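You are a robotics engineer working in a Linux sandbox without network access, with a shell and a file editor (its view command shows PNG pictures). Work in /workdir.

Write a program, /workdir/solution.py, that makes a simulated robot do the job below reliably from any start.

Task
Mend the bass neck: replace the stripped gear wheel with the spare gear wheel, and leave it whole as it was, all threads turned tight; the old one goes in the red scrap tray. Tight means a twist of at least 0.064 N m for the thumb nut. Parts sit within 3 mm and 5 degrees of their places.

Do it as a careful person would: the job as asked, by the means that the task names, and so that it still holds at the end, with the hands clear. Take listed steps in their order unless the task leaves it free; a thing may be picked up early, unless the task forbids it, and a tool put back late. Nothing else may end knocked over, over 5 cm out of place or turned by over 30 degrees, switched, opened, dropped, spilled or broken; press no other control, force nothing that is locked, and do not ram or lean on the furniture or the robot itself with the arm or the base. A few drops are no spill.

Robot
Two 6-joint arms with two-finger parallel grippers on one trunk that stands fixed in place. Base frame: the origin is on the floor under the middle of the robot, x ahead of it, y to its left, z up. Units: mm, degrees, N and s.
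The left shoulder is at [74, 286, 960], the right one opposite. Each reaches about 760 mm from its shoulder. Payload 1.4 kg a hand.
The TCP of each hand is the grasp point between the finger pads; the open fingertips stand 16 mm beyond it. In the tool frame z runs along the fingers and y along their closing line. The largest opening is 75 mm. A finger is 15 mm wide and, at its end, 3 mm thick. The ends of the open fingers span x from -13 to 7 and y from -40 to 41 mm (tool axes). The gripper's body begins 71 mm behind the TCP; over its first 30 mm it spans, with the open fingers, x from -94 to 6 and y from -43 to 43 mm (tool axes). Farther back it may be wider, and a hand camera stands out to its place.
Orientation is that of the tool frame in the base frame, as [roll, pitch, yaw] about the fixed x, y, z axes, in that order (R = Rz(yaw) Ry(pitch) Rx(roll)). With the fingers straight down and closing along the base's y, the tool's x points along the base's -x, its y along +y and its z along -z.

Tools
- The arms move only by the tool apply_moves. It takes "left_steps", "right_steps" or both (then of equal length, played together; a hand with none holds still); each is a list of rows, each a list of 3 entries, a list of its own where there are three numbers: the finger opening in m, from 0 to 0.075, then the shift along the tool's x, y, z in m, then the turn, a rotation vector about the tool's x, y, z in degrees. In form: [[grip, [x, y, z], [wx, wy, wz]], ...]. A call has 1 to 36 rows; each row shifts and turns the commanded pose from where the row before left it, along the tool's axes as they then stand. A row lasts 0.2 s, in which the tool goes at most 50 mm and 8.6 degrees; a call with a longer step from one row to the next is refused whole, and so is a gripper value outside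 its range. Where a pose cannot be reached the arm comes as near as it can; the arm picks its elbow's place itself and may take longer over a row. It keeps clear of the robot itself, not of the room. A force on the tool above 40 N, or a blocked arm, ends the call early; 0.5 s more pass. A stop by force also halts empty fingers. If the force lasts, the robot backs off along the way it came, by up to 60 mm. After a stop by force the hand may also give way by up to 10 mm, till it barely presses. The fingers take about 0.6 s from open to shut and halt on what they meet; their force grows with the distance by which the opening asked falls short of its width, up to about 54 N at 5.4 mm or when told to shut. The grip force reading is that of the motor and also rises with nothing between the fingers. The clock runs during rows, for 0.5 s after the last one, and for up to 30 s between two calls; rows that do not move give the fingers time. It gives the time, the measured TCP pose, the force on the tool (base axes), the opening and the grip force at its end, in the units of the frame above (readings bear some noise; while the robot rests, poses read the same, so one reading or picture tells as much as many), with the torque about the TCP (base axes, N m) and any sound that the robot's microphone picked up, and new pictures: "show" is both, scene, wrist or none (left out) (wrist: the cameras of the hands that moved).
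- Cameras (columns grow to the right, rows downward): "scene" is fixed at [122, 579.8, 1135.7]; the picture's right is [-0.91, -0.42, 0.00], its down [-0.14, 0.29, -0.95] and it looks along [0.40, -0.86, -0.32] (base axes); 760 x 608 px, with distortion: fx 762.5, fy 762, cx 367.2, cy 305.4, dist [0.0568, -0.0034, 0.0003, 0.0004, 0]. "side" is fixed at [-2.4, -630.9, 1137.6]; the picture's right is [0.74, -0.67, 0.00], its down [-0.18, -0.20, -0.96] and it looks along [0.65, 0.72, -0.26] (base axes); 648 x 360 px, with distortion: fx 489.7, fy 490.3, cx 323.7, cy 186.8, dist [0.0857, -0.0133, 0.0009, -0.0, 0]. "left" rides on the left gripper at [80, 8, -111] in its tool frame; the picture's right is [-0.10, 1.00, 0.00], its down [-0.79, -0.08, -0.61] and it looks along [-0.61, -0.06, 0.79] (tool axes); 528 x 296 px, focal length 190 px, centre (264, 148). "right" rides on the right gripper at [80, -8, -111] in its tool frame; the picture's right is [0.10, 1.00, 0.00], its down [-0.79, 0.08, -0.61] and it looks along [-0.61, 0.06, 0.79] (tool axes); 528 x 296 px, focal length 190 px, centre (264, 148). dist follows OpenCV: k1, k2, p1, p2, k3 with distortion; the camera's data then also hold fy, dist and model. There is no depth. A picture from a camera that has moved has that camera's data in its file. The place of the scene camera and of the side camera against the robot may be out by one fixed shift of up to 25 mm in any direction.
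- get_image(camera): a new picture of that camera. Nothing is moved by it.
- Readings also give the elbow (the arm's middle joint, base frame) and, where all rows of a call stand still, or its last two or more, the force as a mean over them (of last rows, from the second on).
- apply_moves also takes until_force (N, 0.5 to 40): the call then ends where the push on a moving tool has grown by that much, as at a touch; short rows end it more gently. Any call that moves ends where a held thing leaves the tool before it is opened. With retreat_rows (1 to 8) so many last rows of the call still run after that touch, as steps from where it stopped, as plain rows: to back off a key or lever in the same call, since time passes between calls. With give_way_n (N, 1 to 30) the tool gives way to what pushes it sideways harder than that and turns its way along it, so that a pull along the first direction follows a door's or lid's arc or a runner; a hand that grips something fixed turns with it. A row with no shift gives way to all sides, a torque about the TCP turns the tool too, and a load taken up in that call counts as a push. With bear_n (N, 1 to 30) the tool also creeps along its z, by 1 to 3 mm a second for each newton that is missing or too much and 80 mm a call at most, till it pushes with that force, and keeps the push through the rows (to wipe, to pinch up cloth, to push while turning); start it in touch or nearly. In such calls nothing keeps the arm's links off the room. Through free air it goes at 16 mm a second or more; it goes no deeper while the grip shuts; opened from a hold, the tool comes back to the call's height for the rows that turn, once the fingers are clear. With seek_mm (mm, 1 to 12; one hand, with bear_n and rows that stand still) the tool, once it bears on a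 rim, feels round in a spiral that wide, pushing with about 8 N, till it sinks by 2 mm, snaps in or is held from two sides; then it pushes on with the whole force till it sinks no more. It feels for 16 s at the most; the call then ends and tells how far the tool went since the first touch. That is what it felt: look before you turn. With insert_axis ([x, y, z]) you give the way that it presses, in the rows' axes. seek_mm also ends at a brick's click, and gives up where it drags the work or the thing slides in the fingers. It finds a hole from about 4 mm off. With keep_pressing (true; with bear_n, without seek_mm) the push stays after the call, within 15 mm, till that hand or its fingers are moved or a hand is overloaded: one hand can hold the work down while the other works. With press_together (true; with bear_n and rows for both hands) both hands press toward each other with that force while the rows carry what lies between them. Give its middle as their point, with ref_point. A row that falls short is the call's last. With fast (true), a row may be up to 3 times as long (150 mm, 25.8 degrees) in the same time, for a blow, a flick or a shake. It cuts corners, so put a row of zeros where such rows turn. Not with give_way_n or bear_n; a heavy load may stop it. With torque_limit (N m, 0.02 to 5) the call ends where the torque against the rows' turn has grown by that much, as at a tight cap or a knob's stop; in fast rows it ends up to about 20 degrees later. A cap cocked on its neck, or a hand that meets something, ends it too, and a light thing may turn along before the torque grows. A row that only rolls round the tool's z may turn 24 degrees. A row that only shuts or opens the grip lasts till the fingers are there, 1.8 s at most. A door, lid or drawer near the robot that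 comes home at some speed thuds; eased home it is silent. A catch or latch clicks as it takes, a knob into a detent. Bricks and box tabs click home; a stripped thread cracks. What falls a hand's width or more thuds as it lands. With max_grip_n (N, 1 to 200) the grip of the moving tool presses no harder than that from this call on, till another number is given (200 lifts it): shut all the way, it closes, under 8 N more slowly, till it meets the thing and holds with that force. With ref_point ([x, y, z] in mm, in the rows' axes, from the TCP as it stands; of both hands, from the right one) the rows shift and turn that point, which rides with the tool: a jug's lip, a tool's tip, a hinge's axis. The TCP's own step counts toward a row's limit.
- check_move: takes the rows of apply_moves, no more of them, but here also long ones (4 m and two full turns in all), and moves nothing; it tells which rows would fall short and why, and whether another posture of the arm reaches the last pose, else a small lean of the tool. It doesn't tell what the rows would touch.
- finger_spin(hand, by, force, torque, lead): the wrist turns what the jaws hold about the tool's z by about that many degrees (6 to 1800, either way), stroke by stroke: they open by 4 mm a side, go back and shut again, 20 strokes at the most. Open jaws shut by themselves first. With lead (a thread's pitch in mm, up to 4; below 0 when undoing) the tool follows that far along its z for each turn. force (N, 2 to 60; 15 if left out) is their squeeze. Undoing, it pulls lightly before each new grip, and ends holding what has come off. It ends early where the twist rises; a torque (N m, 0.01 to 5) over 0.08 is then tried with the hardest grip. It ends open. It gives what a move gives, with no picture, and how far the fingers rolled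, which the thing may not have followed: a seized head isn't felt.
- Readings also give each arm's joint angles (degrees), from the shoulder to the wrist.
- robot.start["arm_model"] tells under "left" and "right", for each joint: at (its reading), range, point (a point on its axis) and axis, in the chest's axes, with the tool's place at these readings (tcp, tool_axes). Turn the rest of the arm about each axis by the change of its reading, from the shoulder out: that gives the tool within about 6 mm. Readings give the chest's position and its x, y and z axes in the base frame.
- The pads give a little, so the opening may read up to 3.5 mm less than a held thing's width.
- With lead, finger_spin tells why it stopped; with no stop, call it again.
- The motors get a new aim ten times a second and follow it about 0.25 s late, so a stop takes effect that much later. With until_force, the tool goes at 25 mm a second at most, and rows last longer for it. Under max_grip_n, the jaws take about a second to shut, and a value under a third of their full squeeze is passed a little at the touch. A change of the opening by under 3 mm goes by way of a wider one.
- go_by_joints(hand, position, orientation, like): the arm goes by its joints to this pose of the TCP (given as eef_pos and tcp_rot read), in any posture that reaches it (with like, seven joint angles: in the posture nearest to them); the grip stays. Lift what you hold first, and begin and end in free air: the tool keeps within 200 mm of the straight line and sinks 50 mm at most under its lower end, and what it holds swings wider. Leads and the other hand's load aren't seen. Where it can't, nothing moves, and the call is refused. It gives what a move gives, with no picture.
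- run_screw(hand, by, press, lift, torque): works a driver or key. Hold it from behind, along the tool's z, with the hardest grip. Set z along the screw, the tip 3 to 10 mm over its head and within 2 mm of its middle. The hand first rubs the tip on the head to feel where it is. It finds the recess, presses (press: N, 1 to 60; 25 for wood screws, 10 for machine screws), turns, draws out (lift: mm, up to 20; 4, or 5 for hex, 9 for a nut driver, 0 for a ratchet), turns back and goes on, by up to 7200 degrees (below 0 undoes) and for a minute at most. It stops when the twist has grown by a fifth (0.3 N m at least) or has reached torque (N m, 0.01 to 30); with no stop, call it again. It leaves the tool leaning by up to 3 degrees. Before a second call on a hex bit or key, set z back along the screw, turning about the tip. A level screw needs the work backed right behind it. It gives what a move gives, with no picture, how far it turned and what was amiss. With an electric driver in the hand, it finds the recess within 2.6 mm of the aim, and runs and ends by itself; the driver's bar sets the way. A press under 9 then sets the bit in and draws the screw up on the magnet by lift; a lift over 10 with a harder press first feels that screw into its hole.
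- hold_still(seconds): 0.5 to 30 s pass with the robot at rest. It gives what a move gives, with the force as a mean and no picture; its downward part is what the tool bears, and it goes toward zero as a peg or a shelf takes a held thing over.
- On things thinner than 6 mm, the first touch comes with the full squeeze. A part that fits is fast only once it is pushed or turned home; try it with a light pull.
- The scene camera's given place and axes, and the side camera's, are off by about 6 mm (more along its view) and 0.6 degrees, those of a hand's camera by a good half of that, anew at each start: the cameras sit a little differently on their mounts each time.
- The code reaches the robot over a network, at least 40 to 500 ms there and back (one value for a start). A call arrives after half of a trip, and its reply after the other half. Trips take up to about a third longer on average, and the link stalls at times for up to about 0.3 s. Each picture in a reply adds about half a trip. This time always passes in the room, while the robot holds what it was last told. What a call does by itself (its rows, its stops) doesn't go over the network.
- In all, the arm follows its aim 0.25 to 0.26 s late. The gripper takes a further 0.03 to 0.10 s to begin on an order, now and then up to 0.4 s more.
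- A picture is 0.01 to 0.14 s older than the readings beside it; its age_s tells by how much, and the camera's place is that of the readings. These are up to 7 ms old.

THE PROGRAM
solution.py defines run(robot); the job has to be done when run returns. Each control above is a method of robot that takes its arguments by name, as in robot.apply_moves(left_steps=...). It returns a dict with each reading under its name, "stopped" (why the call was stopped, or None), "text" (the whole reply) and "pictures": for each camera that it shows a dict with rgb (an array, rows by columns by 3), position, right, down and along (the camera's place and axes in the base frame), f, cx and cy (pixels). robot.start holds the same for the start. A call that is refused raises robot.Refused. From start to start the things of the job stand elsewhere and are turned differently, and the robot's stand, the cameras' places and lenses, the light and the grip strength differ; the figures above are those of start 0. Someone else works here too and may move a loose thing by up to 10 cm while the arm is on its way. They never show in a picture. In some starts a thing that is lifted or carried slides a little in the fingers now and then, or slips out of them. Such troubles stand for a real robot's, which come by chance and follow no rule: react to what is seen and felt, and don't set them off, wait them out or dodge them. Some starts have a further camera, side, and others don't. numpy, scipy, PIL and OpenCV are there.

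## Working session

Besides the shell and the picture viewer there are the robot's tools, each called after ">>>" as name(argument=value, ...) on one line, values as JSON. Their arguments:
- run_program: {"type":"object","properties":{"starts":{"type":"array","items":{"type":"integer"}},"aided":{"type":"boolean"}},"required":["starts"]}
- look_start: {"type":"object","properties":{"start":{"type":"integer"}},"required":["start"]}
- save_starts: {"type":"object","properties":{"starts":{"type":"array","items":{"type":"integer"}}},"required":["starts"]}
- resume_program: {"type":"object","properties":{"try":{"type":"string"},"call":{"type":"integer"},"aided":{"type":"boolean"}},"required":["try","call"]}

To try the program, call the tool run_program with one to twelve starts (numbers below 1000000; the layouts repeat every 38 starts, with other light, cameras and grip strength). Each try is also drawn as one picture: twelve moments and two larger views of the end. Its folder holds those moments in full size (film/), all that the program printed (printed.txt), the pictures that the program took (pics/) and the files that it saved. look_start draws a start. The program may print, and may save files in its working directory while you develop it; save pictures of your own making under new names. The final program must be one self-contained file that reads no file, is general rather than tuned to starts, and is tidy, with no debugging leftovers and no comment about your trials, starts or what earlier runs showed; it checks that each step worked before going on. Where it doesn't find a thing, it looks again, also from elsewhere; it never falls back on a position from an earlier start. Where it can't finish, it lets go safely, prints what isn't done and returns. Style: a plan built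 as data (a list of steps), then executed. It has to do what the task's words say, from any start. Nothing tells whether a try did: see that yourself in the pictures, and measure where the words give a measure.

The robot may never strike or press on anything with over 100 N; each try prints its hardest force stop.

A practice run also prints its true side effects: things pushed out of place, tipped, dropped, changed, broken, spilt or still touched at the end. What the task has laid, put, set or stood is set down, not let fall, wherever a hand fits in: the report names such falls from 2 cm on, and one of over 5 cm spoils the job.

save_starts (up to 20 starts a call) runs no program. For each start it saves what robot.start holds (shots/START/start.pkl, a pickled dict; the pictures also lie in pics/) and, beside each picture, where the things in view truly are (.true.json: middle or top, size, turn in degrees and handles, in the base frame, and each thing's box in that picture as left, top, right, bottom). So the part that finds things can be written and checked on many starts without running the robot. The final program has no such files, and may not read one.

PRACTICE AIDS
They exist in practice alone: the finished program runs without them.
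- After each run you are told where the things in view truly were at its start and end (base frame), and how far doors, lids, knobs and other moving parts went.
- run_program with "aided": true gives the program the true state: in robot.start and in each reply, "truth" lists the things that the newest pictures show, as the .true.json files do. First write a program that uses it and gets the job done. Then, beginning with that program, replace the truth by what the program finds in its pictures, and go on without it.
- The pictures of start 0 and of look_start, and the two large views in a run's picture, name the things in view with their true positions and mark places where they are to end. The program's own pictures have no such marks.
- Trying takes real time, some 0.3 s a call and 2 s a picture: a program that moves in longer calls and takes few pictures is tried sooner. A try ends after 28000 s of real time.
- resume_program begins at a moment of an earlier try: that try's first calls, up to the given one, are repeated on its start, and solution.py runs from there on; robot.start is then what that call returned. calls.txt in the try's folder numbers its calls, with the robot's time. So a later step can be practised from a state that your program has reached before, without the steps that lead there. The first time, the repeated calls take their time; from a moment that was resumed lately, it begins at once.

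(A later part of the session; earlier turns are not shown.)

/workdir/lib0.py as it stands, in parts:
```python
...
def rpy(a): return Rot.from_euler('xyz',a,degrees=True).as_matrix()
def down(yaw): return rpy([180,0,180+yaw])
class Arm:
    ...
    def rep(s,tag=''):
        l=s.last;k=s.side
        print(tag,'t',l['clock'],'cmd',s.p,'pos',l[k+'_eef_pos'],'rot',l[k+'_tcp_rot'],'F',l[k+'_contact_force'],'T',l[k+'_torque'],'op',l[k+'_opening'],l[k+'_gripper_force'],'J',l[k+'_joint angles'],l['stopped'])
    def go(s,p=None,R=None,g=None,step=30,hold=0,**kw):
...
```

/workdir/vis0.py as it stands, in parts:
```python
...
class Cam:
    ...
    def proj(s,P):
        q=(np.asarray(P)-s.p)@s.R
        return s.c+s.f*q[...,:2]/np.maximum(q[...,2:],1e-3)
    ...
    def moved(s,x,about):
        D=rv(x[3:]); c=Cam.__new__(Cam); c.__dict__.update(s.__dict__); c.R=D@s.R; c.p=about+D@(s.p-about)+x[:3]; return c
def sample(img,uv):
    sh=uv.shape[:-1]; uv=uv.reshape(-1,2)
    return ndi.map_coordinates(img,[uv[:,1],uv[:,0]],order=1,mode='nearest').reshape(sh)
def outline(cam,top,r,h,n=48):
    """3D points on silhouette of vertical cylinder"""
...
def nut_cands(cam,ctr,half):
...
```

```bash
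cd /workdir; cat >> vis0.py <<'E'
def edges(gray,uv,nn,reach,sign=1):
    t=np.arange(-reach-1,reach+1.01,.25)
    pr=sample(gray,uv[:,None]+t[None,:,None]*nn[:,None])
    d=sign*(pr[:,4:]-pr[:,:-4]); t=t[2:-2]
    d=ndi.gaussian_filter1d(d,1.5,axis=1)
    sc=np.sqrt(np.maximum(d,0))*np.exp(-.5*(t/(reach*.9))**2)
    ispk=np.zeros(d.shape,bool); ispk[:,1:-1]=(d[:,1:-1]>=d[:,2:])&(d[:,1:-1]>d[:,:-2])
    i=np.clip((sc*ispk).argmax(1),1,len(t)-2); k=np.arange(len(uv))
    a,b,c=d[k,i-1],d[k,i],d[k,i+1]
    off=t[i]+.25*np.clip(.5*(a-c)/np.minimum(a-2*b+c,-1e-6),-1,1)
    return off,b*ispk[k,i]
def fit_head(cam,nuts,sig=(10,.1),reaches=(4,3,2,1.5,1.5)):
    gray=cam.rgb.mean(2); about=nuts.mean(0); x=np.zeros(7)
    W=np.diag([1/sig[0]]*3+[1/sig[1]]*3+[1/.3])
    for reach in reaches:
        c=cam.moved(x[:6],about)
        O=[outline(c,n,9,8) for n in nuts]
        P,uv,nn=[np.concatenate([o[k] for o in O]) for k in range(3)]
        off,st=edges(gray,uv+x[6]*nn,nn,reach)
        w0=np.clip((st-6)/20,0,1)*(uv>3).all(1)*(uv<[524,292]).all(1)
        J=np.ones((len(P),7))
        for k in range(6):
            h=1e-2 if k<3 else 1e-4; y=x[:6].copy(); y[k]+=h
            J[:,k]=((cam.moved(y,about).proj(P)-uv)*nn).sum(1)/h
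        dx=np.zeros(7)
        for it in range(6):
            r=off-J@dx; w=w0/(1+(r/(reach*.2))**2)**2/.4**2
            H=J.T@(J*w[:,None])+W@W
            dx=np.linalg.solve(H,J.T@(w*off)-W@W@x)
        x+=dx
    good=(w0>.2)&(abs(r)<.5)
    return cam.moved(x[:6],about),dict(n=good.reshape(len(nuts),-1).sum(1),rms=r[good].std(),bias=x[6],cov=np.linalg.inv(H),pts=(uv+(off+x[6])[:,None]*nn)[good])
from scipy.optimize import least_squares
import itertools
def coarse(cam,nuts):
    C=np.array(nut_cands(cam,nuts.mean(0),110))[:10]
    best=(0,None)
    for k in range(4):
        for c in C:
            d=c[1:3]-nuts[k,:2]
            if np.linalg.norm(d)>45: continue
            D=np.linalg.norm(C[None,:,1:3]-(nuts[:,:2]+d)[:,None],axis=2); j=D.argmin(1); ok=D.min(1)<13
            sc=(C[j,0]*(1-D.min(1)/26))[ok].sum()
            if sc>best[0]: best=(sc,j,ok)
    _,j,ok=best
    uv=cam.proj(np.c_[C[j,1:3],nuts[:,2]])[ok]; about=cam.p
    f=lambda x: np.r_[(cam.moved(x,about).proj(nuts[ok])-uv).ravel(),x[:3]/10,x[3:]/.08]
    return cam.moved(least_squares(f,np.zeros(6),x_scale=[1]*3+[.01]*3).x,about),ok.sum()
u=np.array([1,-1,0])/2**.5; v=np.array([1,1,0])/2**.5
def head(c): return np.array([np.array(c)+a*38*u+b*27*v for a in(-1,1) for b in(-1,1)])
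E
cat > t4.py <<'E'
import pickle
from vis0 import *
from kin import Kin
np.set_printoptions(precision=2,suppress=True,linewidth=200,formatter={'float':lambda x:'%6.2f'%x})
log=pickle.load(open('runs/004_start0/log.pkl','rb'))
nuts=head([450.3,-68.8,822])
out=[]
for i,o in enumerate(log):
    c0=Cam(o['pictures']['right'])
    c,n=coarse(c0,nuts)
    c,I=fit_head(c,nuts)
    D=c.R@c0.R.T; tcp=np.array(o['right_eef_pos']); dt=c.p+D@(tcp-c0.p)-tcp
    print(i,n,I['n'],'%.2f %.2f'%(I['rms'],I['bias']),dt,np.degrees(Rot.from_matrix(D).as_rotvec()),np.array(o['right_joint angles'])[[0,1,3,4,5,6]].astype(int))
    out.append((c.p,c.R,I))
pickle.dump(out,open('fit4.pkl','wb'))
E
python3 t4.py
```

```text
0 4 [39 48 47 25] 0.17 0.03 [  1.59 -11.82  -4.32] [ -4.18   2.41   2.72] [28 38 79 61 90 74]
1 4 [37 48 47 23] 0.17 0.06 [  1.53 -11.49  -3.93] [ -4.07   2.53   2.76] [28 39 79 61 90 74]
2 4 [38 48 47 23] 0.17 0.06 [  1.50 -11.56  -3.99] [ -4.07   2.50   2.74] [28 39 79 61 90 74]
3 4 [37 48 48 25] 0.16 0.04 [  1.68 -11.36  -4.55] [ -4.11   2.38   2.81] [28 39 78 61 90 74]
4 4 [37 48 47 29] 0.17 0.07 [  1.26 -10.63  -4.38] [ -4.10   2.36   2.87] [28 39 78 62 90 73]
5 4 [38 47 48 28] 0.18 0.08 [  1.43 -11.00  -4.44] [ -4.08   2.37   2.84] [28 39 78 62 90 73]
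6 4 [37 48 45 25] 0.19 0.07 [  1.46 -11.32  -4.53] [ -4.12   2.48   2.87] [28 39 78 62 90 73]
7 4 [38 48 48 24] 0.18 0.08 [  1.68 -11.95  -4.39] [ -4.09   2.55   2.78] [28 39 78 61 90 73]
8 3 [37 48 47 19] 0.17 0.03 [  2.07 -12.23  -4.65] [ -4.10   2.56   2.77] [29 39 79 61 90 74]
9 3 [36 47 48 19] 0.15 0.05 [  1.95 -12.41  -4.59] [ -4.02   2.52   2.79] [29 39 79 61 90 74]
10 3 [35 48 47 19] 0.14 0.05 [  1.94 -12.40  -4.61] [ -4.03   2.51   2.79] [29 39 79 61 90 74]
11 3 [35 48 48 19] 0.15 0.06 [  2.00 -12.49  -4.62] [ -3.98   2.50   2.78] [29 39 79 61 90 74]
12 3 [37 48 48 20] 0.18 0.04 [  2.40 -12.53  -4.34] [ -4.17   2.45   2.69] [29 39 79 61 90 74]
13 4 [36 47 45 25] 0.16 0.06 [  2.23 -12.23  -4.07] [ -4.15   2.51   2.69] [29 39 79 61 90 74]
14 4 [36 48 48 25] 0.18 0.05 [  2.45 -12.26  -4.37] [ -4.07   2.41   2.77] [29 39 79 61 90 74]
15 4 [37 47 48 25] 0.18 0.06 [  2.49 -12.27  -4.47] [ -4.12   2.41   2.77] [29 39 79 61 90 74]
16 4 [40 48 47 25] 0.18 0.06 [  2.25 -11.87  -4.40] [ -4.11   2.44   2.81] [29 39 79 61 90 74]
17 4 [39 48 47 25] 0.18 0.07 [  2.00 -11.75  -4.54] [ -4.16   2.46   2.81] [29 39 79 61 90 74]
18 4 [35 47 46 23] 0.17 0.07 [  1.80 -11.73  -4.48] [ -4.14   2.46   2.86] [29 39 79 61 90 74]
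19 4 [37 48 47 23] 0.17 0.08 [  1.29 -11.20  -4.44] [ -4.13   2.53   2.89] [29 39 79 61 90 74]
20 4 [37 47 48 23] 0.17 0.05 [  1.72 -11.42  -4.64] [ -4.13   2.46   2.88] [29 39 79 61 90 74]
21 4 [37 48 48 23] 0.17 0.06 [  1.31 -10.59  -4.43] [ -4.02   2.42   2.96] [29 39 79 61 90 74]
22 4 [38 48 48 23] 0.16 0.05 [  1.33 -10.66  -4.39] [ -3.96   2.45   2.95] [29 39 79 61 90 74]
23 3 [38 46 48 21] 0.19 0.06 [  1.67 -10.68  -4.69] [ -4.08   2.52   2.88] [29 39 79 61 90 74]
24 3 [37 47 48 21] 0.16 0.04 [  1.67 -10.87  -4.60] [ -3.94   2.51   2.96] [29 39 79 61 90 74]
25 3 [38 48 48 21] 0.16 0.04 [  1.54 -11.27  -4.68] [ -4.03   2.47   2.93] [29 39 79 61 90 74]
26 4 [38 48 47 21] 0.18 0.07 [  1.25 -11.41  -4.23] [ -4.03   2.52   2.90] [29 39 79 61 90 74]
27 3 [41 47 48 20] 0.20 0.05 [  1.33 -11.20  -4.30] [ -3.95   2.59   2.96] [29 39 80 61 90 74]
28 4 [41 44 48 48] 0.20 0.08 [ -1.16  -6.38  -5.27] [ -3.81   2.54   3.09] [ 21  41  77  65  82 100]
29 4 [ 7 45 47 46] 0.17 0.12 [  1.14  -9.73  -5.31] [ -5.84   1.85   1.60] [24 59 39 79 82 40]
30 4 [33 41 47 47] 0.19 0.10 [  1.22 -10.58  -2.76] [ -3.72   2.93   2.86] [26 39 73 73 92 86]
31 4 [44 43 48 46] 0.18 0.02 [  1.05 -11.32  -4.48] [ -3.94   2.34   2.97] [28 53 54 78 83 91]
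32 4 [41 47 45 47] 0.20 0.14 [ -1.52  -7.19  -6.01] [ -3.96   3.19   3.13] [ 26  39  77  65  90 117]
33 4 [27 44 47 48] 0.19 0.03 [  2.08 -14.10  -6.02] [ -4.37   2.05   2.38] [29 60 38 79 88 45]
34 4 [39 27 48 46] 0.19 0.06 [  2.47 -10.73  -1.81] [ -3.50   2.35   3.18] [27 50 62 72 86 46]
35 4 [21 46 46 39] 0.18 0.14 [  1.05  -9.67  -2.97] [ -3.69   2.68   2.83] [24 50 65 65 88 46]
36 4 [43 37 48 39] 0.20 0.16 [ -0.52  -8.42  -4.38] [ -3.63   3.29   2.99] [ 26  44  74  66  94 117]
37 3 [ 7  2  5 43] 0.18 0.54 [ -2.70   2.32  12.66] [ -6.62   7.04   0.06] [20 48 61 81 92 87]
38 4 [35 47 38 41] 0.21 0.27 [ -2.62 -17.12  -8.80] [ -3.62   1.46   2.28] [ 29  70  26  74  88 -14]
39 4 [32 45 36 42] 0.20 0.21 [ -3.54 -17.72  -7.72] [ -3.74   1.68   2.31] [ 29  69  26  74  88 -14]
40 4 [10 33  5 23] 0.23 0.17 [ 23.17   0.63  16.79] [ -1.43  -2.90   1.91] [ 31  56  50  81  86 -39]
41 3 [ 0 48 48 48] 0.17 0.04 [  4.85  -5.86  -2.72] [ -3.26   2.90   2.90] [ 24  41  73  59  88 -53]
42 4 [ 7 16 19 43] 0.18 0.30 [ -6.98 -10.47  -3.53] [-10.23   6.35   0.00] [23 65 34 77 90 23]
43 3 [19 44 47 46] 0.20 0.14 [  2.73  -6.08   0.56] [ -2.80   2.58   3.14] [16 47 59 74 89 43]
44 3 [42 47 47  0] 0.18 0.09 [  3.14  -8.97  -2.64] [ -3.35   3.15   2.32] [ 20  43  69  57  93 -15]
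45 2 [44  0  7 36] 0.18 -0.04 [  6.17  -4.55  -4.62] [ -2.70   3.46   3.10] [ 22  28  98  50  84 -94]
46 4 [35 47 44 35] 0.18 0.22 [  0.61  -7.46  -1.81] [ -2.98   2.94   2.99] [18 58 49 71 89 18]
47 4 [33 31 44 47] 0.20 0.07 [  7.60  -6.93  -1.55] [ -2.88   3.21   2.78] [ 27  44  74  61  95 -63]
48 3 [36 44 46  2] 0.17 0.08 [  0.86  -7.32  -1.95] [ -2.90   2.51   3.07] [17 50 58 75 83 27]
49 2 [ 0  0 44 46] 0.19 0.09 [ -0.80 -10.05  -7.28] [ -2.72   2.63   2.99] [17 40 72 59 92 59]
50 4 [39 48 43 47] 0.16 0.09 [  1.84 -10.80  -2.40] [ -3.37   3.22   2.60] [21 35 79 62 97 41]
51 4 [40 48 47 48] 0.17 -0.03 [  6.32  -7.30  -1.31] [ -3.07   2.71   2.68] [ 23  38  73  66  83 -53]
52 4 [44 38 41 29] 0.14 0.04 [  6.22  -6.29  -2.22] [ -2.92   2.82   2.73] [ 26  45  69  65  83 -85]
53 4 [37 47 39 19] 0.17 0.01 [  6.92  -7.09  -2.91] [ -3.60   2.95   2.70] [ 31  37  78  60  95 -79]
54 3 [19 10  3  9] 0.22 -0.04 [-12.34   3.36  -4.87] [ -4.68  -6.52  -6.00] [16 41 76 66 83 31]
55 3 [42 48 47  4] 0.17 0.08 [  2.50  -8.50  -3.30] [ -2.48   2.53   2.70] [ 18  63  38  78  85 -22]
56 3 [ 8 48 48 47] 0.15 0.01 [ 15.46  -5.32   6.39] [ -2.45   0.70   2.53] [ 22  30  86  57  83 -27]
57 3 [44 20 22 24] 0.16 -0.03 [  7.76  -5.78  -1.44] [ -2.58   2.90   2.89] [ 26  36  82  64  87 -81]
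```

```bash
cd /workdir; cat > solution.py <<'E'
import sys; sys.path.insert(0,'/workdir')
from lib0 import *
def run(robot):
    L=Arm(robot,'left');R=Arm(robot,'right')
    L.go([260,400,1000])
    log=[]
    R.go([400,60,900],down(-10))
    R.go([400,60,860],down(-10))
    for g in [75,50,36,26,16,0]:
        o=R.go(g=g,hold=4,show='both' if g in(75,0) else 'wrist');R.rep();log.append(o)
    pickle.dump(log,open('log.pkl','wb'))
E
```

```text
(no output)
```

>>> run_program(starts=[0], aided=true)

```text
start 0: the program ran to its end; ended at 23 s after 9 calls; force stops 0; side effects: none; picture: runs/005_start0/film.png
truly, at the start (base frame, mm): brass gear wheel middle [458.0, -115.0, 805.0], turned 135.0 degrees; nylon thrust washer middle [458.0, -115.0, 812.0], turned 135.0 degrees; brass gear wheel middle [496.0, -76.0, 805.0], turned 135.0 degrees; nylon thrust washer middle [496.0, -76.0, 812.0], turned 135.0 degrees; spare gear wheel middle [309.0, 65.0, 744.0], turned -153.0 degrees; nylon thrust washer middle [404.0, -61.0, 812.0], turned 135.0 degrees; brass gear wheel middle [443.0, -23.0, 805.0], turned 135.0 degrees; nylon thrust washer middle [443.0, -23.0, 812.0], turned 135.0 degrees; thumb nut middle [458.0, -115.0, 818.0], turned 135.0 degrees; thumb nut middle [496.0, -76.0, 818.0], turned 135.0 degrees; thumb nut middle [404.0, -61.0, 818.0], turned 135.0 degrees; thumb nut middle [443.0, -23.0, 818.0], turned 135.0 degrees; stripped gear wheel middle [404.0, -61.0, 805.0], turned 135.0 degrees; red scrap tray top [530.0, 123.0, 744.0], turned -56.0 degrees; red pole magnet middle [339.0, 144.0, 752.0], turned -45.0 degrees; blue pole magnet middle [371.0, 113.0, 752.0], turned -45.0 degrees
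truly, at the end (base frame, mm): brass gear wheel middle [458.0, -115.0, 805.0], turned 135.0 degrees; nylon thrust washer middle [458.0, -115.0, 812.0], turned 135.0 degrees; brass gear wheel middle [496.0, -76.0, 805.0], turned 135.0 degrees; nylon thrust washer middle [496.0, -76.0, 812.0], turned 135.0 degrees; spare gear wheel middle [309.0, 65.0, 744.0], turned -153.0 degrees; nylon thrust washer middle [404.0, -61.0, 812.0], turned 135.0 degrees; brass gear wheel middle [443.0, -23.0, 805.0], turned 135.0 degrees; nylon thrust washer middle [443.0, -23.0, 812.0], turned 135.0 degrees; thumb nut middle [458.0, -115.0, 818.0], turned 135.0 degrees; thumb nut middle [496.0, -76.0, 818.0], turned 135.0 degrees; thumb nut middle [404.0, -61.0, 818.0], turned 135.0 degrees; thumb nut middle [443.0, -23.0, 818.0], turned 135.0 degrees; stripped gear wheel middle [404.0, -61.0, 805.0], turned 135.0 degrees; red scrap tray top [530.0, 123.0, 744.0], turned -56.0 degrees; blue pole magnet middle [371.0, 113.0, 752.0], turned -45.0 degrees; red pole magnet middle [400.0, 143.0, 752.0], turned -45.0 degrees
 t 9.6 cmd [400.  60. 860.] pos [384.5, 32.1, 867.5] rot [-179.7, -0.3, 171.1] F [4.4, 3.9, 0.0] T [-0.03, 0.04, 0.01] op 75.1 0.1 J [41.5, 56.7, 0.0, 46.4, 77.3, 90.0, 50.4] None
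 t 12.6 cmd [400.  60. 860.] pos [384.6, 32.2, 871.1] rot [-179.8, -0.2, 171.1] F [-0.5, -1.2, -1.2] T [0.02, -0.01, -0.04] op 50.0 0.1 J [41.5, 56.6, 0.0, 45.8, 77.9, 90.0, 50.4] None
 t 15.0 cmd [400.  60. 860.] pos [385.3, 32.9, 871.1] rot [-179.9, -0.1, 171.1] F [2.6, 1.3, 0.7] T [-0.01, 0.0, 0.01] op 35.9 0.1 J [41.5, 56.6, 0.0, 45.7, 77.7, 90.0, 50.4] None
 t 17.4 cmd [400.  60. 860.] pos [384.6, 31.9, 870.1] rot [-179.9, -0.1, 171.1] F [1.2, 1.3, 1.1] T [0.02, 0.04, 0.01] op 25.9 0.1 J [41.4, 56.3, 0.0, 46.6, 77.3, 90.0, 50.4] None
 t 19.8 cmd [400.  60. 860.] pos [384.2, 31.9, 870.1] rot [-179.8, -0.2, 171.1] F [0.2, -0.1, 0.4] T [0.01, 0.04, 0.03] op 15.9 0.0 J [41.5, 56.3, 0.0, 46.6, 77.3, 90.0, 50.4] None
 t 22.2 cmd [400.  60. 860.] pos [384.2, 32.1, 870.2] rot [-179.8, -0.2, 171.1] F [0.7, -0.2, -0.8] T [0.0, 0.01, -0.01] op 0.0 41.6 J [41.5, 56.3, 0.0, 46.6, 77.3, 90.0, 50.4] None
```

```bash
cd /workdir; ls runs/005_start0/pics/*png | tr '\n' ' '; python3 - <<'E'
import pickle,cv2,numpy as np
log=pickle.load(open('runs/005_start0/log.pkl','rb'))
G=lambda im:(255*(im/255.)**.55).astype(np.uint8)
ims=[cv2.resize(G(o['pictures']['right']['rgb'][105:240,170:370,::-1]),None,fx=3,fy=3,interpolation=cv2.INTER_CUBIC) for o in log]
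a=np.vstack([np.hstack(ims[:3]),np.hstack(ims[3:])])
s=[cv2.resize(G(log[i]['pictures']['scene']['rgb'][250:520,200:500,::-1]),None,fx=2,fy=2,interpolation=cv2.INTER_CUBIC) for i in(0,5)]
s.append(cv2.resize(G(log[0]['pictures']['side']['rgb'][150:285,150:300,::-1]),None,fx=4,fy=4,interpolation=cv2.INTER_CUBIC))
cv2.imwrite('pics/a.png',np.vstack([a,np.hstack(s)]))
E
```

```text
runs/005_start0/pics/000_left.png runs/005_start0/pics/000_right.png runs/005_start0/pics/000_scene.png runs/005_start0/pics/000_side.png runs/005_start0/pics/005_right.png runs/005_start0/pics/005_scene.png runs/005_start0/pics/006_right.png runs/005_start0/pics/007_right.png runs/005_start0/pics/009_right.png runs/005_start0/pics/010_right.png runs/005_start0/pics/011_right.png runs/005_start0/pics/011_scene.png Traceback (most recent call last):
  File "<stdin>", line 7, in <module>
KeyError: 'side'
```

View /workdir/pics/a.png

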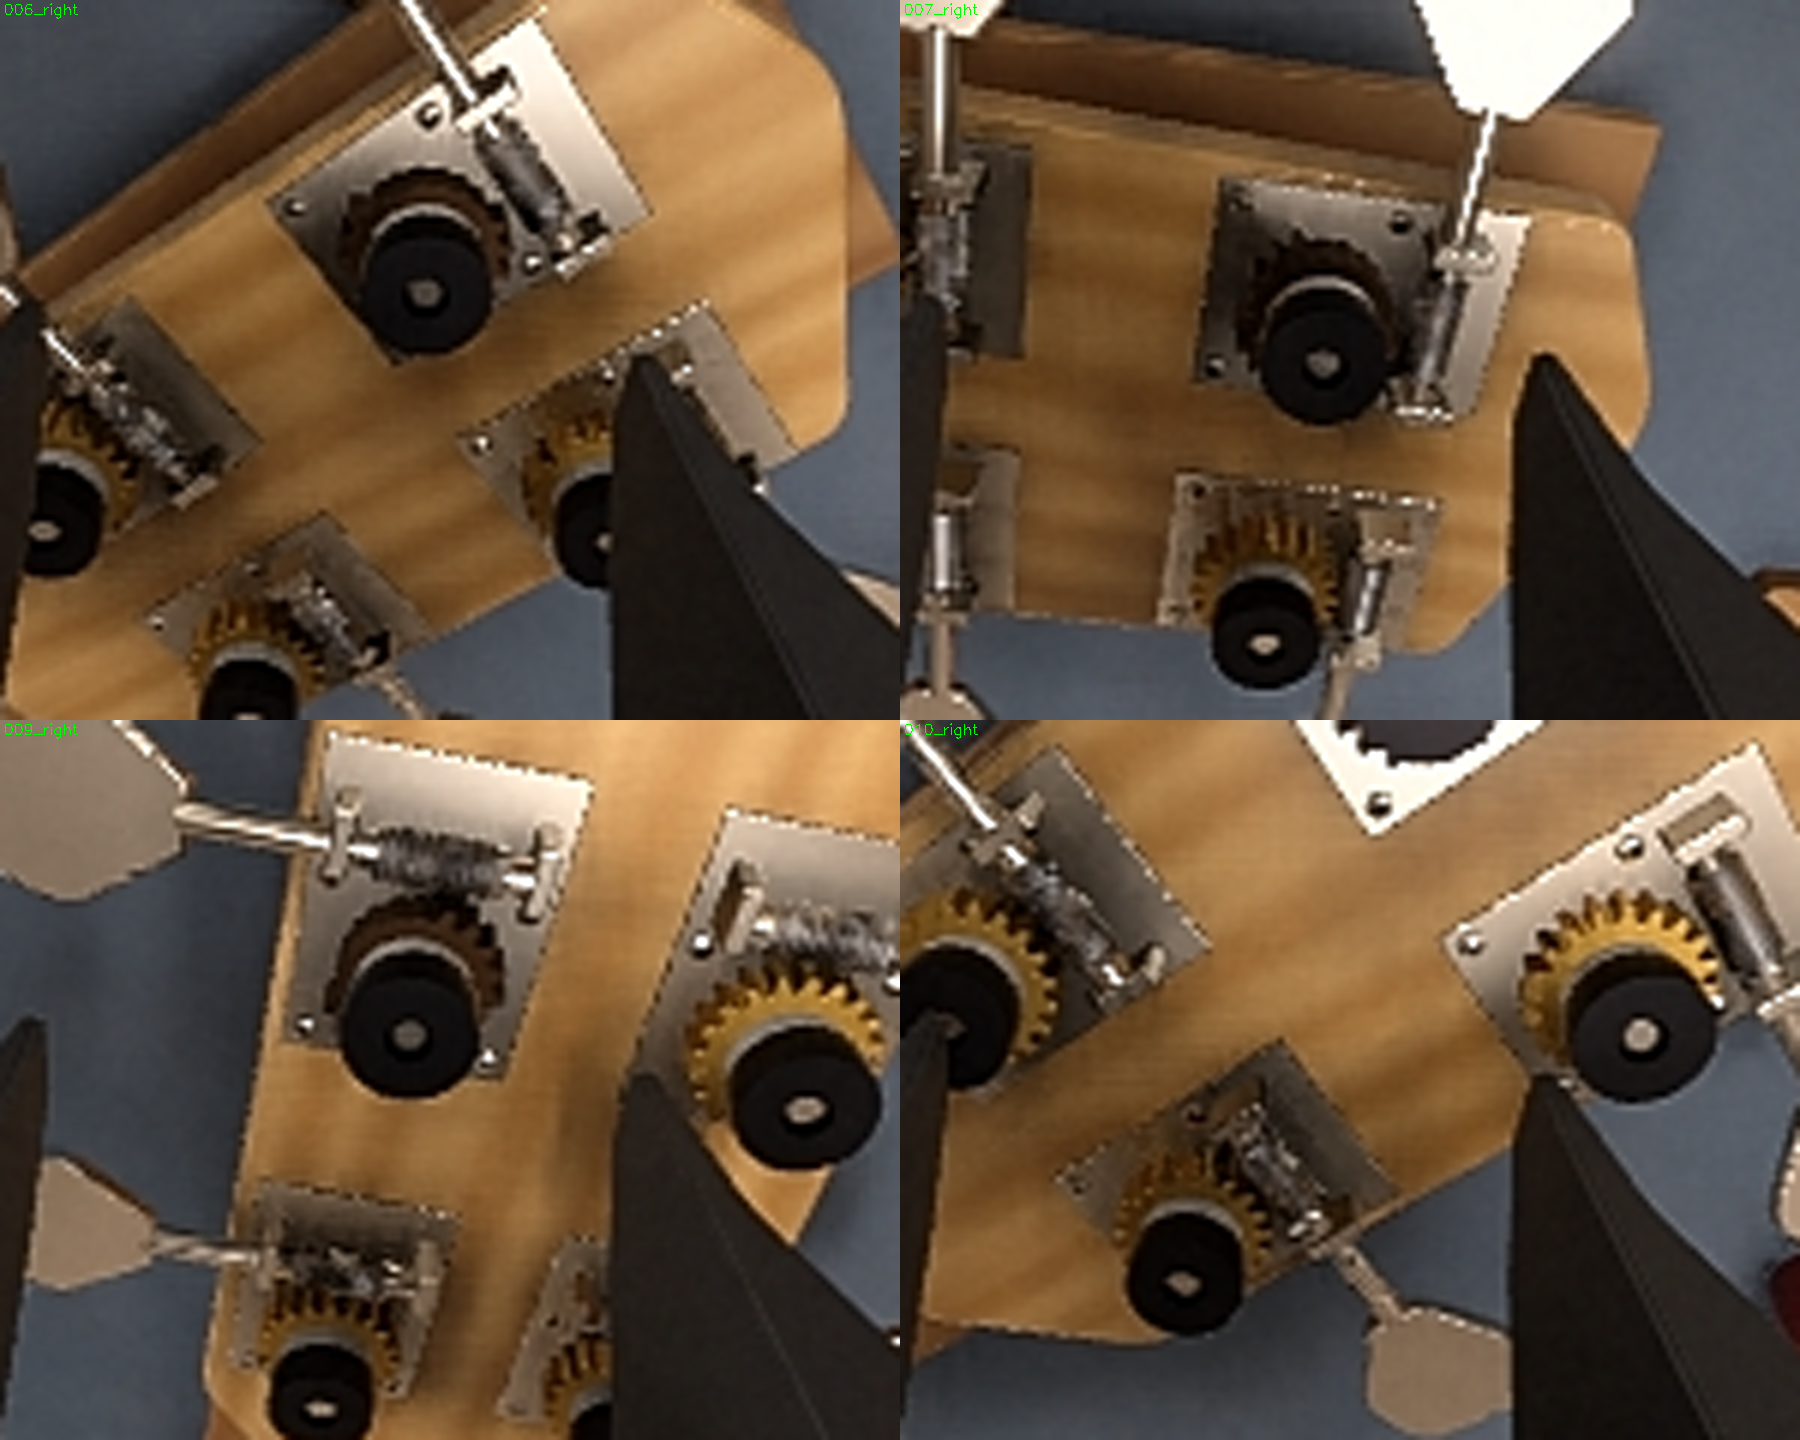

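```bash
cd /workdir; python3 - <<'E'
import pickle,cv2,numpy as np
log=pickle.load(open('runs/005_start0/log.pkl','rb'))
G=lambda im:(255*(im/255.)**.55).astype(np.uint8)
ims=[cv2.resize(G(o['pictures']['right']['rgb'][105:240,170:370,::-1]),None,fx=2.5,fy=2.5,interpolation=cv2.INTER_CUBIC) for o in log]
a=np.vstack([np.hstack(ims[:3]),np.hstack(ims[3:])])
s=[cv2.resize(G(log[i]['pictures']['scene']['rgb'][200:450,200:575,::-1]),None,fx=2,fy=2,interpolation=cv2.INTER_CUBIC) for i in(0,5)]
cv2.imwrite('pics/a.png',np.vstack([a,np.hstack(s)]))
E
```

```text
(no output)
```

View /workdir/pics/a.png

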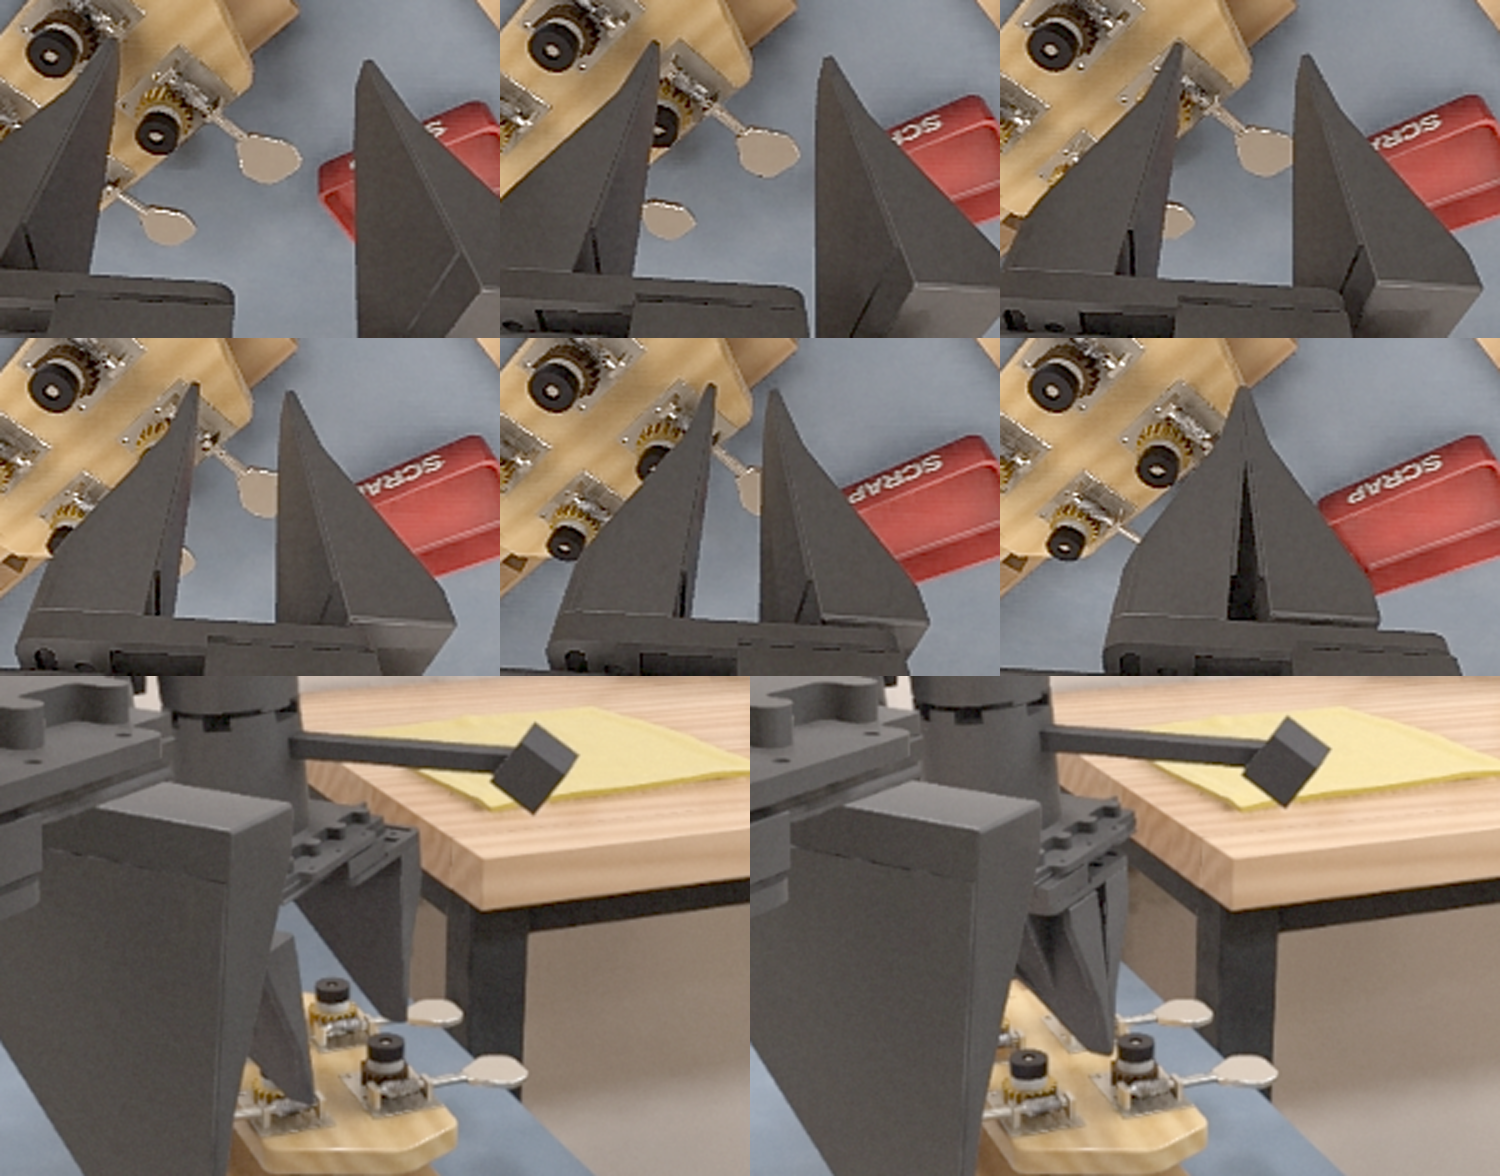

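```bash
cd /workdir; python3 - <<'E'
import pickle,cv2,numpy as np
from lib0 import *
A=[];ims={'left':[],'right':[]}
for s in range(38):
    st=pickle.load(open(f'shots/{s}/start.pkl','rb'))
    row=[]
    for side in('right','left'):
        p=st['pictures'][side];R=rpy(st[side+'_tcp_rot'])
        row+=list(R.T@(p['position']-st[side+'_eef_pos']))+list(100*R.T@p['along'])
        ims[side].append(p['rgb'])
    A.append(row)
A=np.array(A);print(A.mean(0),A.std(0),sep='\n')
G=lambda im:(255*(im/255.)**.55).astype(np.uint8)
m=[G(np.mean(ims[s],0))[110:,100:430,::-1] for s in ims]+[G(ims['right'][i])[110:,100:430,::-1] for i in (1,2)]
cv2.imwrite('pics/a.png',cv2.resize(np.vstack([np.hstack(m[:2]),np.hstack(m[2:])]),None,fx=2,fy=2))
E
```

```text
[  80.34   -7.99 -110.76  -60.95    5.98   79.06   80.4     8.1  -109.93  -60.93   -5.93   79.07]
[1.04 0.95 0.3  0.07 0.11 0.05 1.31 1.26 0.45 0.08 0.1  0.06]
```

View /workdir/pics/a.png

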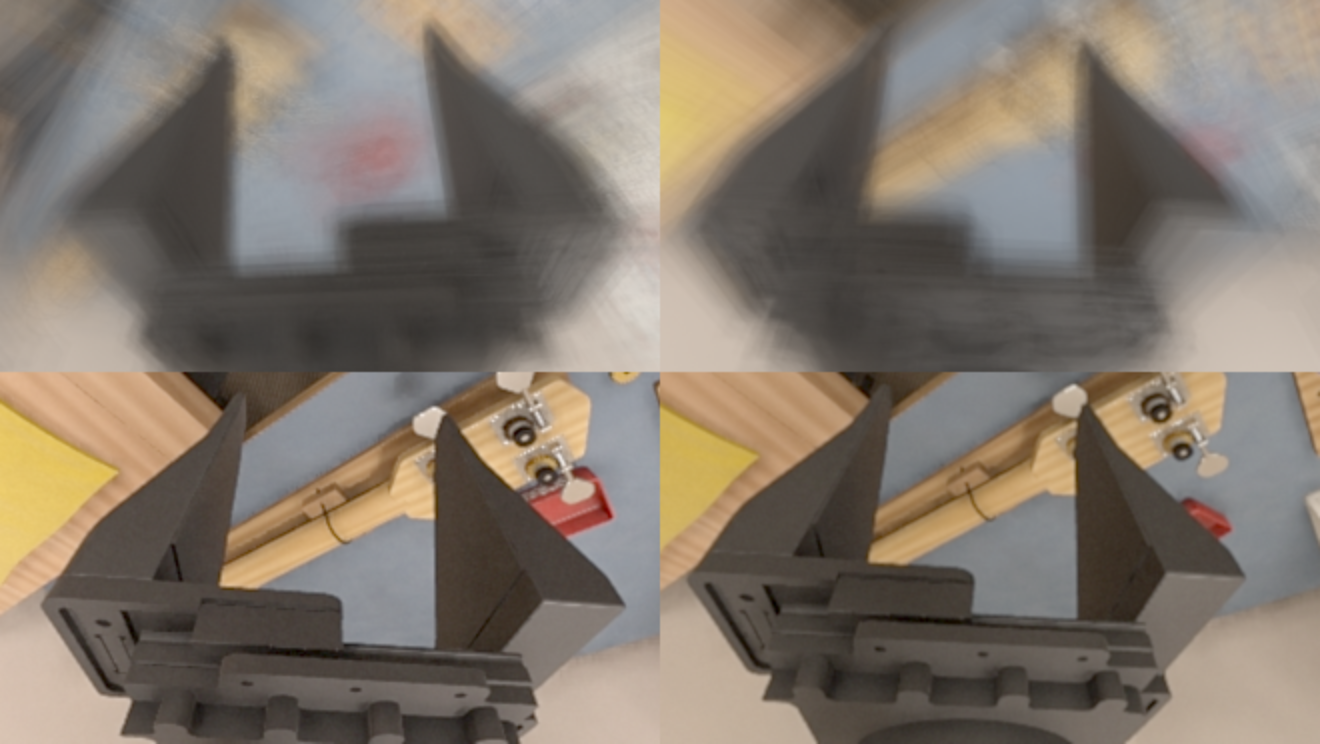

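```bash
cd /workdir; cat > solution.py <<'E'
import sys; sys.path.insert(0,'/workdir')
from lib0 import *
def run(robot):
    L=Arm(robot,'left');R=Arm(robot,'right')
    log=[]
    L.go([300,300,1050]);L.go([400,300,1150],down(-10)@Rot.from_rotvec([0,-95,0],degrees=True).as_matrix())
    R.go([450,-250,1150],down(0)@Rot.from_rotvec([0,-95,0],degrees=True).as_matrix())
    for g in [75,55,36,18,6]:
        o=robot.apply_moves(left_steps=[[g/1000,[0,0,0],[0,0,0]]]*4,right_steps=[[g/1000,[0,0,0],[0,0,0]]]*4,show='wrist');log.append(o)
    pickle.dump(log,open('log.pkl','wb'))
E
```

```text
(no output)
```

>>> run_program(starts=[1], aided=true)

```text
start 1: the program ran to its end; ended at 18 s after 8 calls; force stops 0; side effects: none; picture: runs/006_start1/film.png
truly, at the start (base frame, mm): brass gear wheel middle [458.0, -114.0, 805.0], turned 135.0 degrees; nylon thrust washer middle [458.0, -114.0, 812.0], turned 135.0 degrees; brass gear wheel middle [496.0, -76.0, 805.0], turned 135.0 degrees; nylon thrust washer middle [496.0, -76.0, 812.0], turned 135.0 degrees; spare gear wheel middle [360.0, 51.0, 744.0], turned 142.0 degrees; nylon thrust washer middle [404.0, -61.0, 812.0], turned 135.0 degrees; brass gear wheel middle [443.0, -23.0, 805.0], turned 135.0 degrees; nylon thrust washer middle [443.0, -23.0, 812.0], turned 135.0 degrees; thumb nut middle [458.0, -114.0, 818.0], turned 135.0 degrees; thumb nut middle [496.0, -76.0, 818.0], turned 135.0 degrees; thumb nut middle [404.0, -61.0, 818.0], turned 135.0 degrees; thumb nut middle [443.0, -23.0, 818.0], turned 135.0 degrees; stripped gear wheel middle [404.0, -61.0, 805.0], turned 135.0 degrees; red scrap tray top [539.0, 63.0, 744.0], turned -46.0 degrees; red pole magnet middle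 [339.0, 144.0, 752.0], turned -45.0 degrees; blue pole magnet middle [371.0, 113.0, 752.0], turned -45.0 degrees
truly, at the end (base frame, mm): brass gear wheel middle [458.0, -114.0, 805.0], turned 135.0 degrees; nylon thrust washer middle [458.0, -114.0, 812.0], turned 135.0 degrees; brass gear wheel middle [496.0, -76.0, 805.0], turned 135.0 degrees; nylon thrust washer middle [496.0, -76.0, 812.0], turned 135.0 degrees; spare gear wheel middle [360.0, 51.0, 744.0], turned 142.0 degrees; nylon thrust washer middle [404.0, -61.0, 812.0], turned 135.0 degrees; brass gear wheel middle [443.0, -23.0, 805.0], turned 135.0 degrees; nylon thrust washer middle [443.0, -23.0, 812.0], turned 135.0 degrees; thumb nut middle [458.0, -114.0, 818.0], turned 135.0 degrees; thumb nut middle [496.0, -76.0, 818.0], turned 135.0 degrees; thumb nut middle [404.0, -61.0, 818.0], turned 135.0 degrees; thumb nut middle [443.0, -23.0, 818.0], turned 135.0 degrees; stripped gear wheel middle [404.0, -61.0, 805.0], turned 135.0 degrees; red scrap tray top [539.0, 63.0, 744.0], turned -46.0 degrees; leaflet middle [473.0, 452.0, 873.0], turned -45.0 degrees; blue pole magnet middle [428.0, 233.0, 752.0], turned -45.0 degrees
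```

```bash
cd /workdir; python3 - <<'E'
import pickle,cv2,numpy as np
log=pickle.load(open('runs/006_start1/log.pkl','rb'))
G=lambda im:(255*(im/255.)**.55).astype(np.uint8)
ims=[]
for i in (0,3):
    im=cv2.resize(G(log[i]['pictures']['right']['rgb'][110:270,110:430,::-1]),None,fx=4,fy=4,interpolation=cv2.INTER_CUBIC)
    for x in range(120,430,20): cv2.line(im,((x-110)*4+2,0),((x-110)*4+2,8),(0,0,255)); cv2.putText(im,str(x),((x-110)*4-10,20),0,.4,(0,0,255))
    for y in range(120,270,10): cv2.line(im,(0,(y-110)*4+2),(8,(y-110)*4+2),(0,0,255)); cv2.putText(im,str(y),(10,(y-110)*4+6),0,.4,(0,0,255))
    ims.append(im)
cv2.imwrite('pics/a.png',np.vstack(ims)); print([o['right_opening'] for o in log])
E
```

```text
[74.9, 55.0, 35.9, 17.9, 5.9]
```

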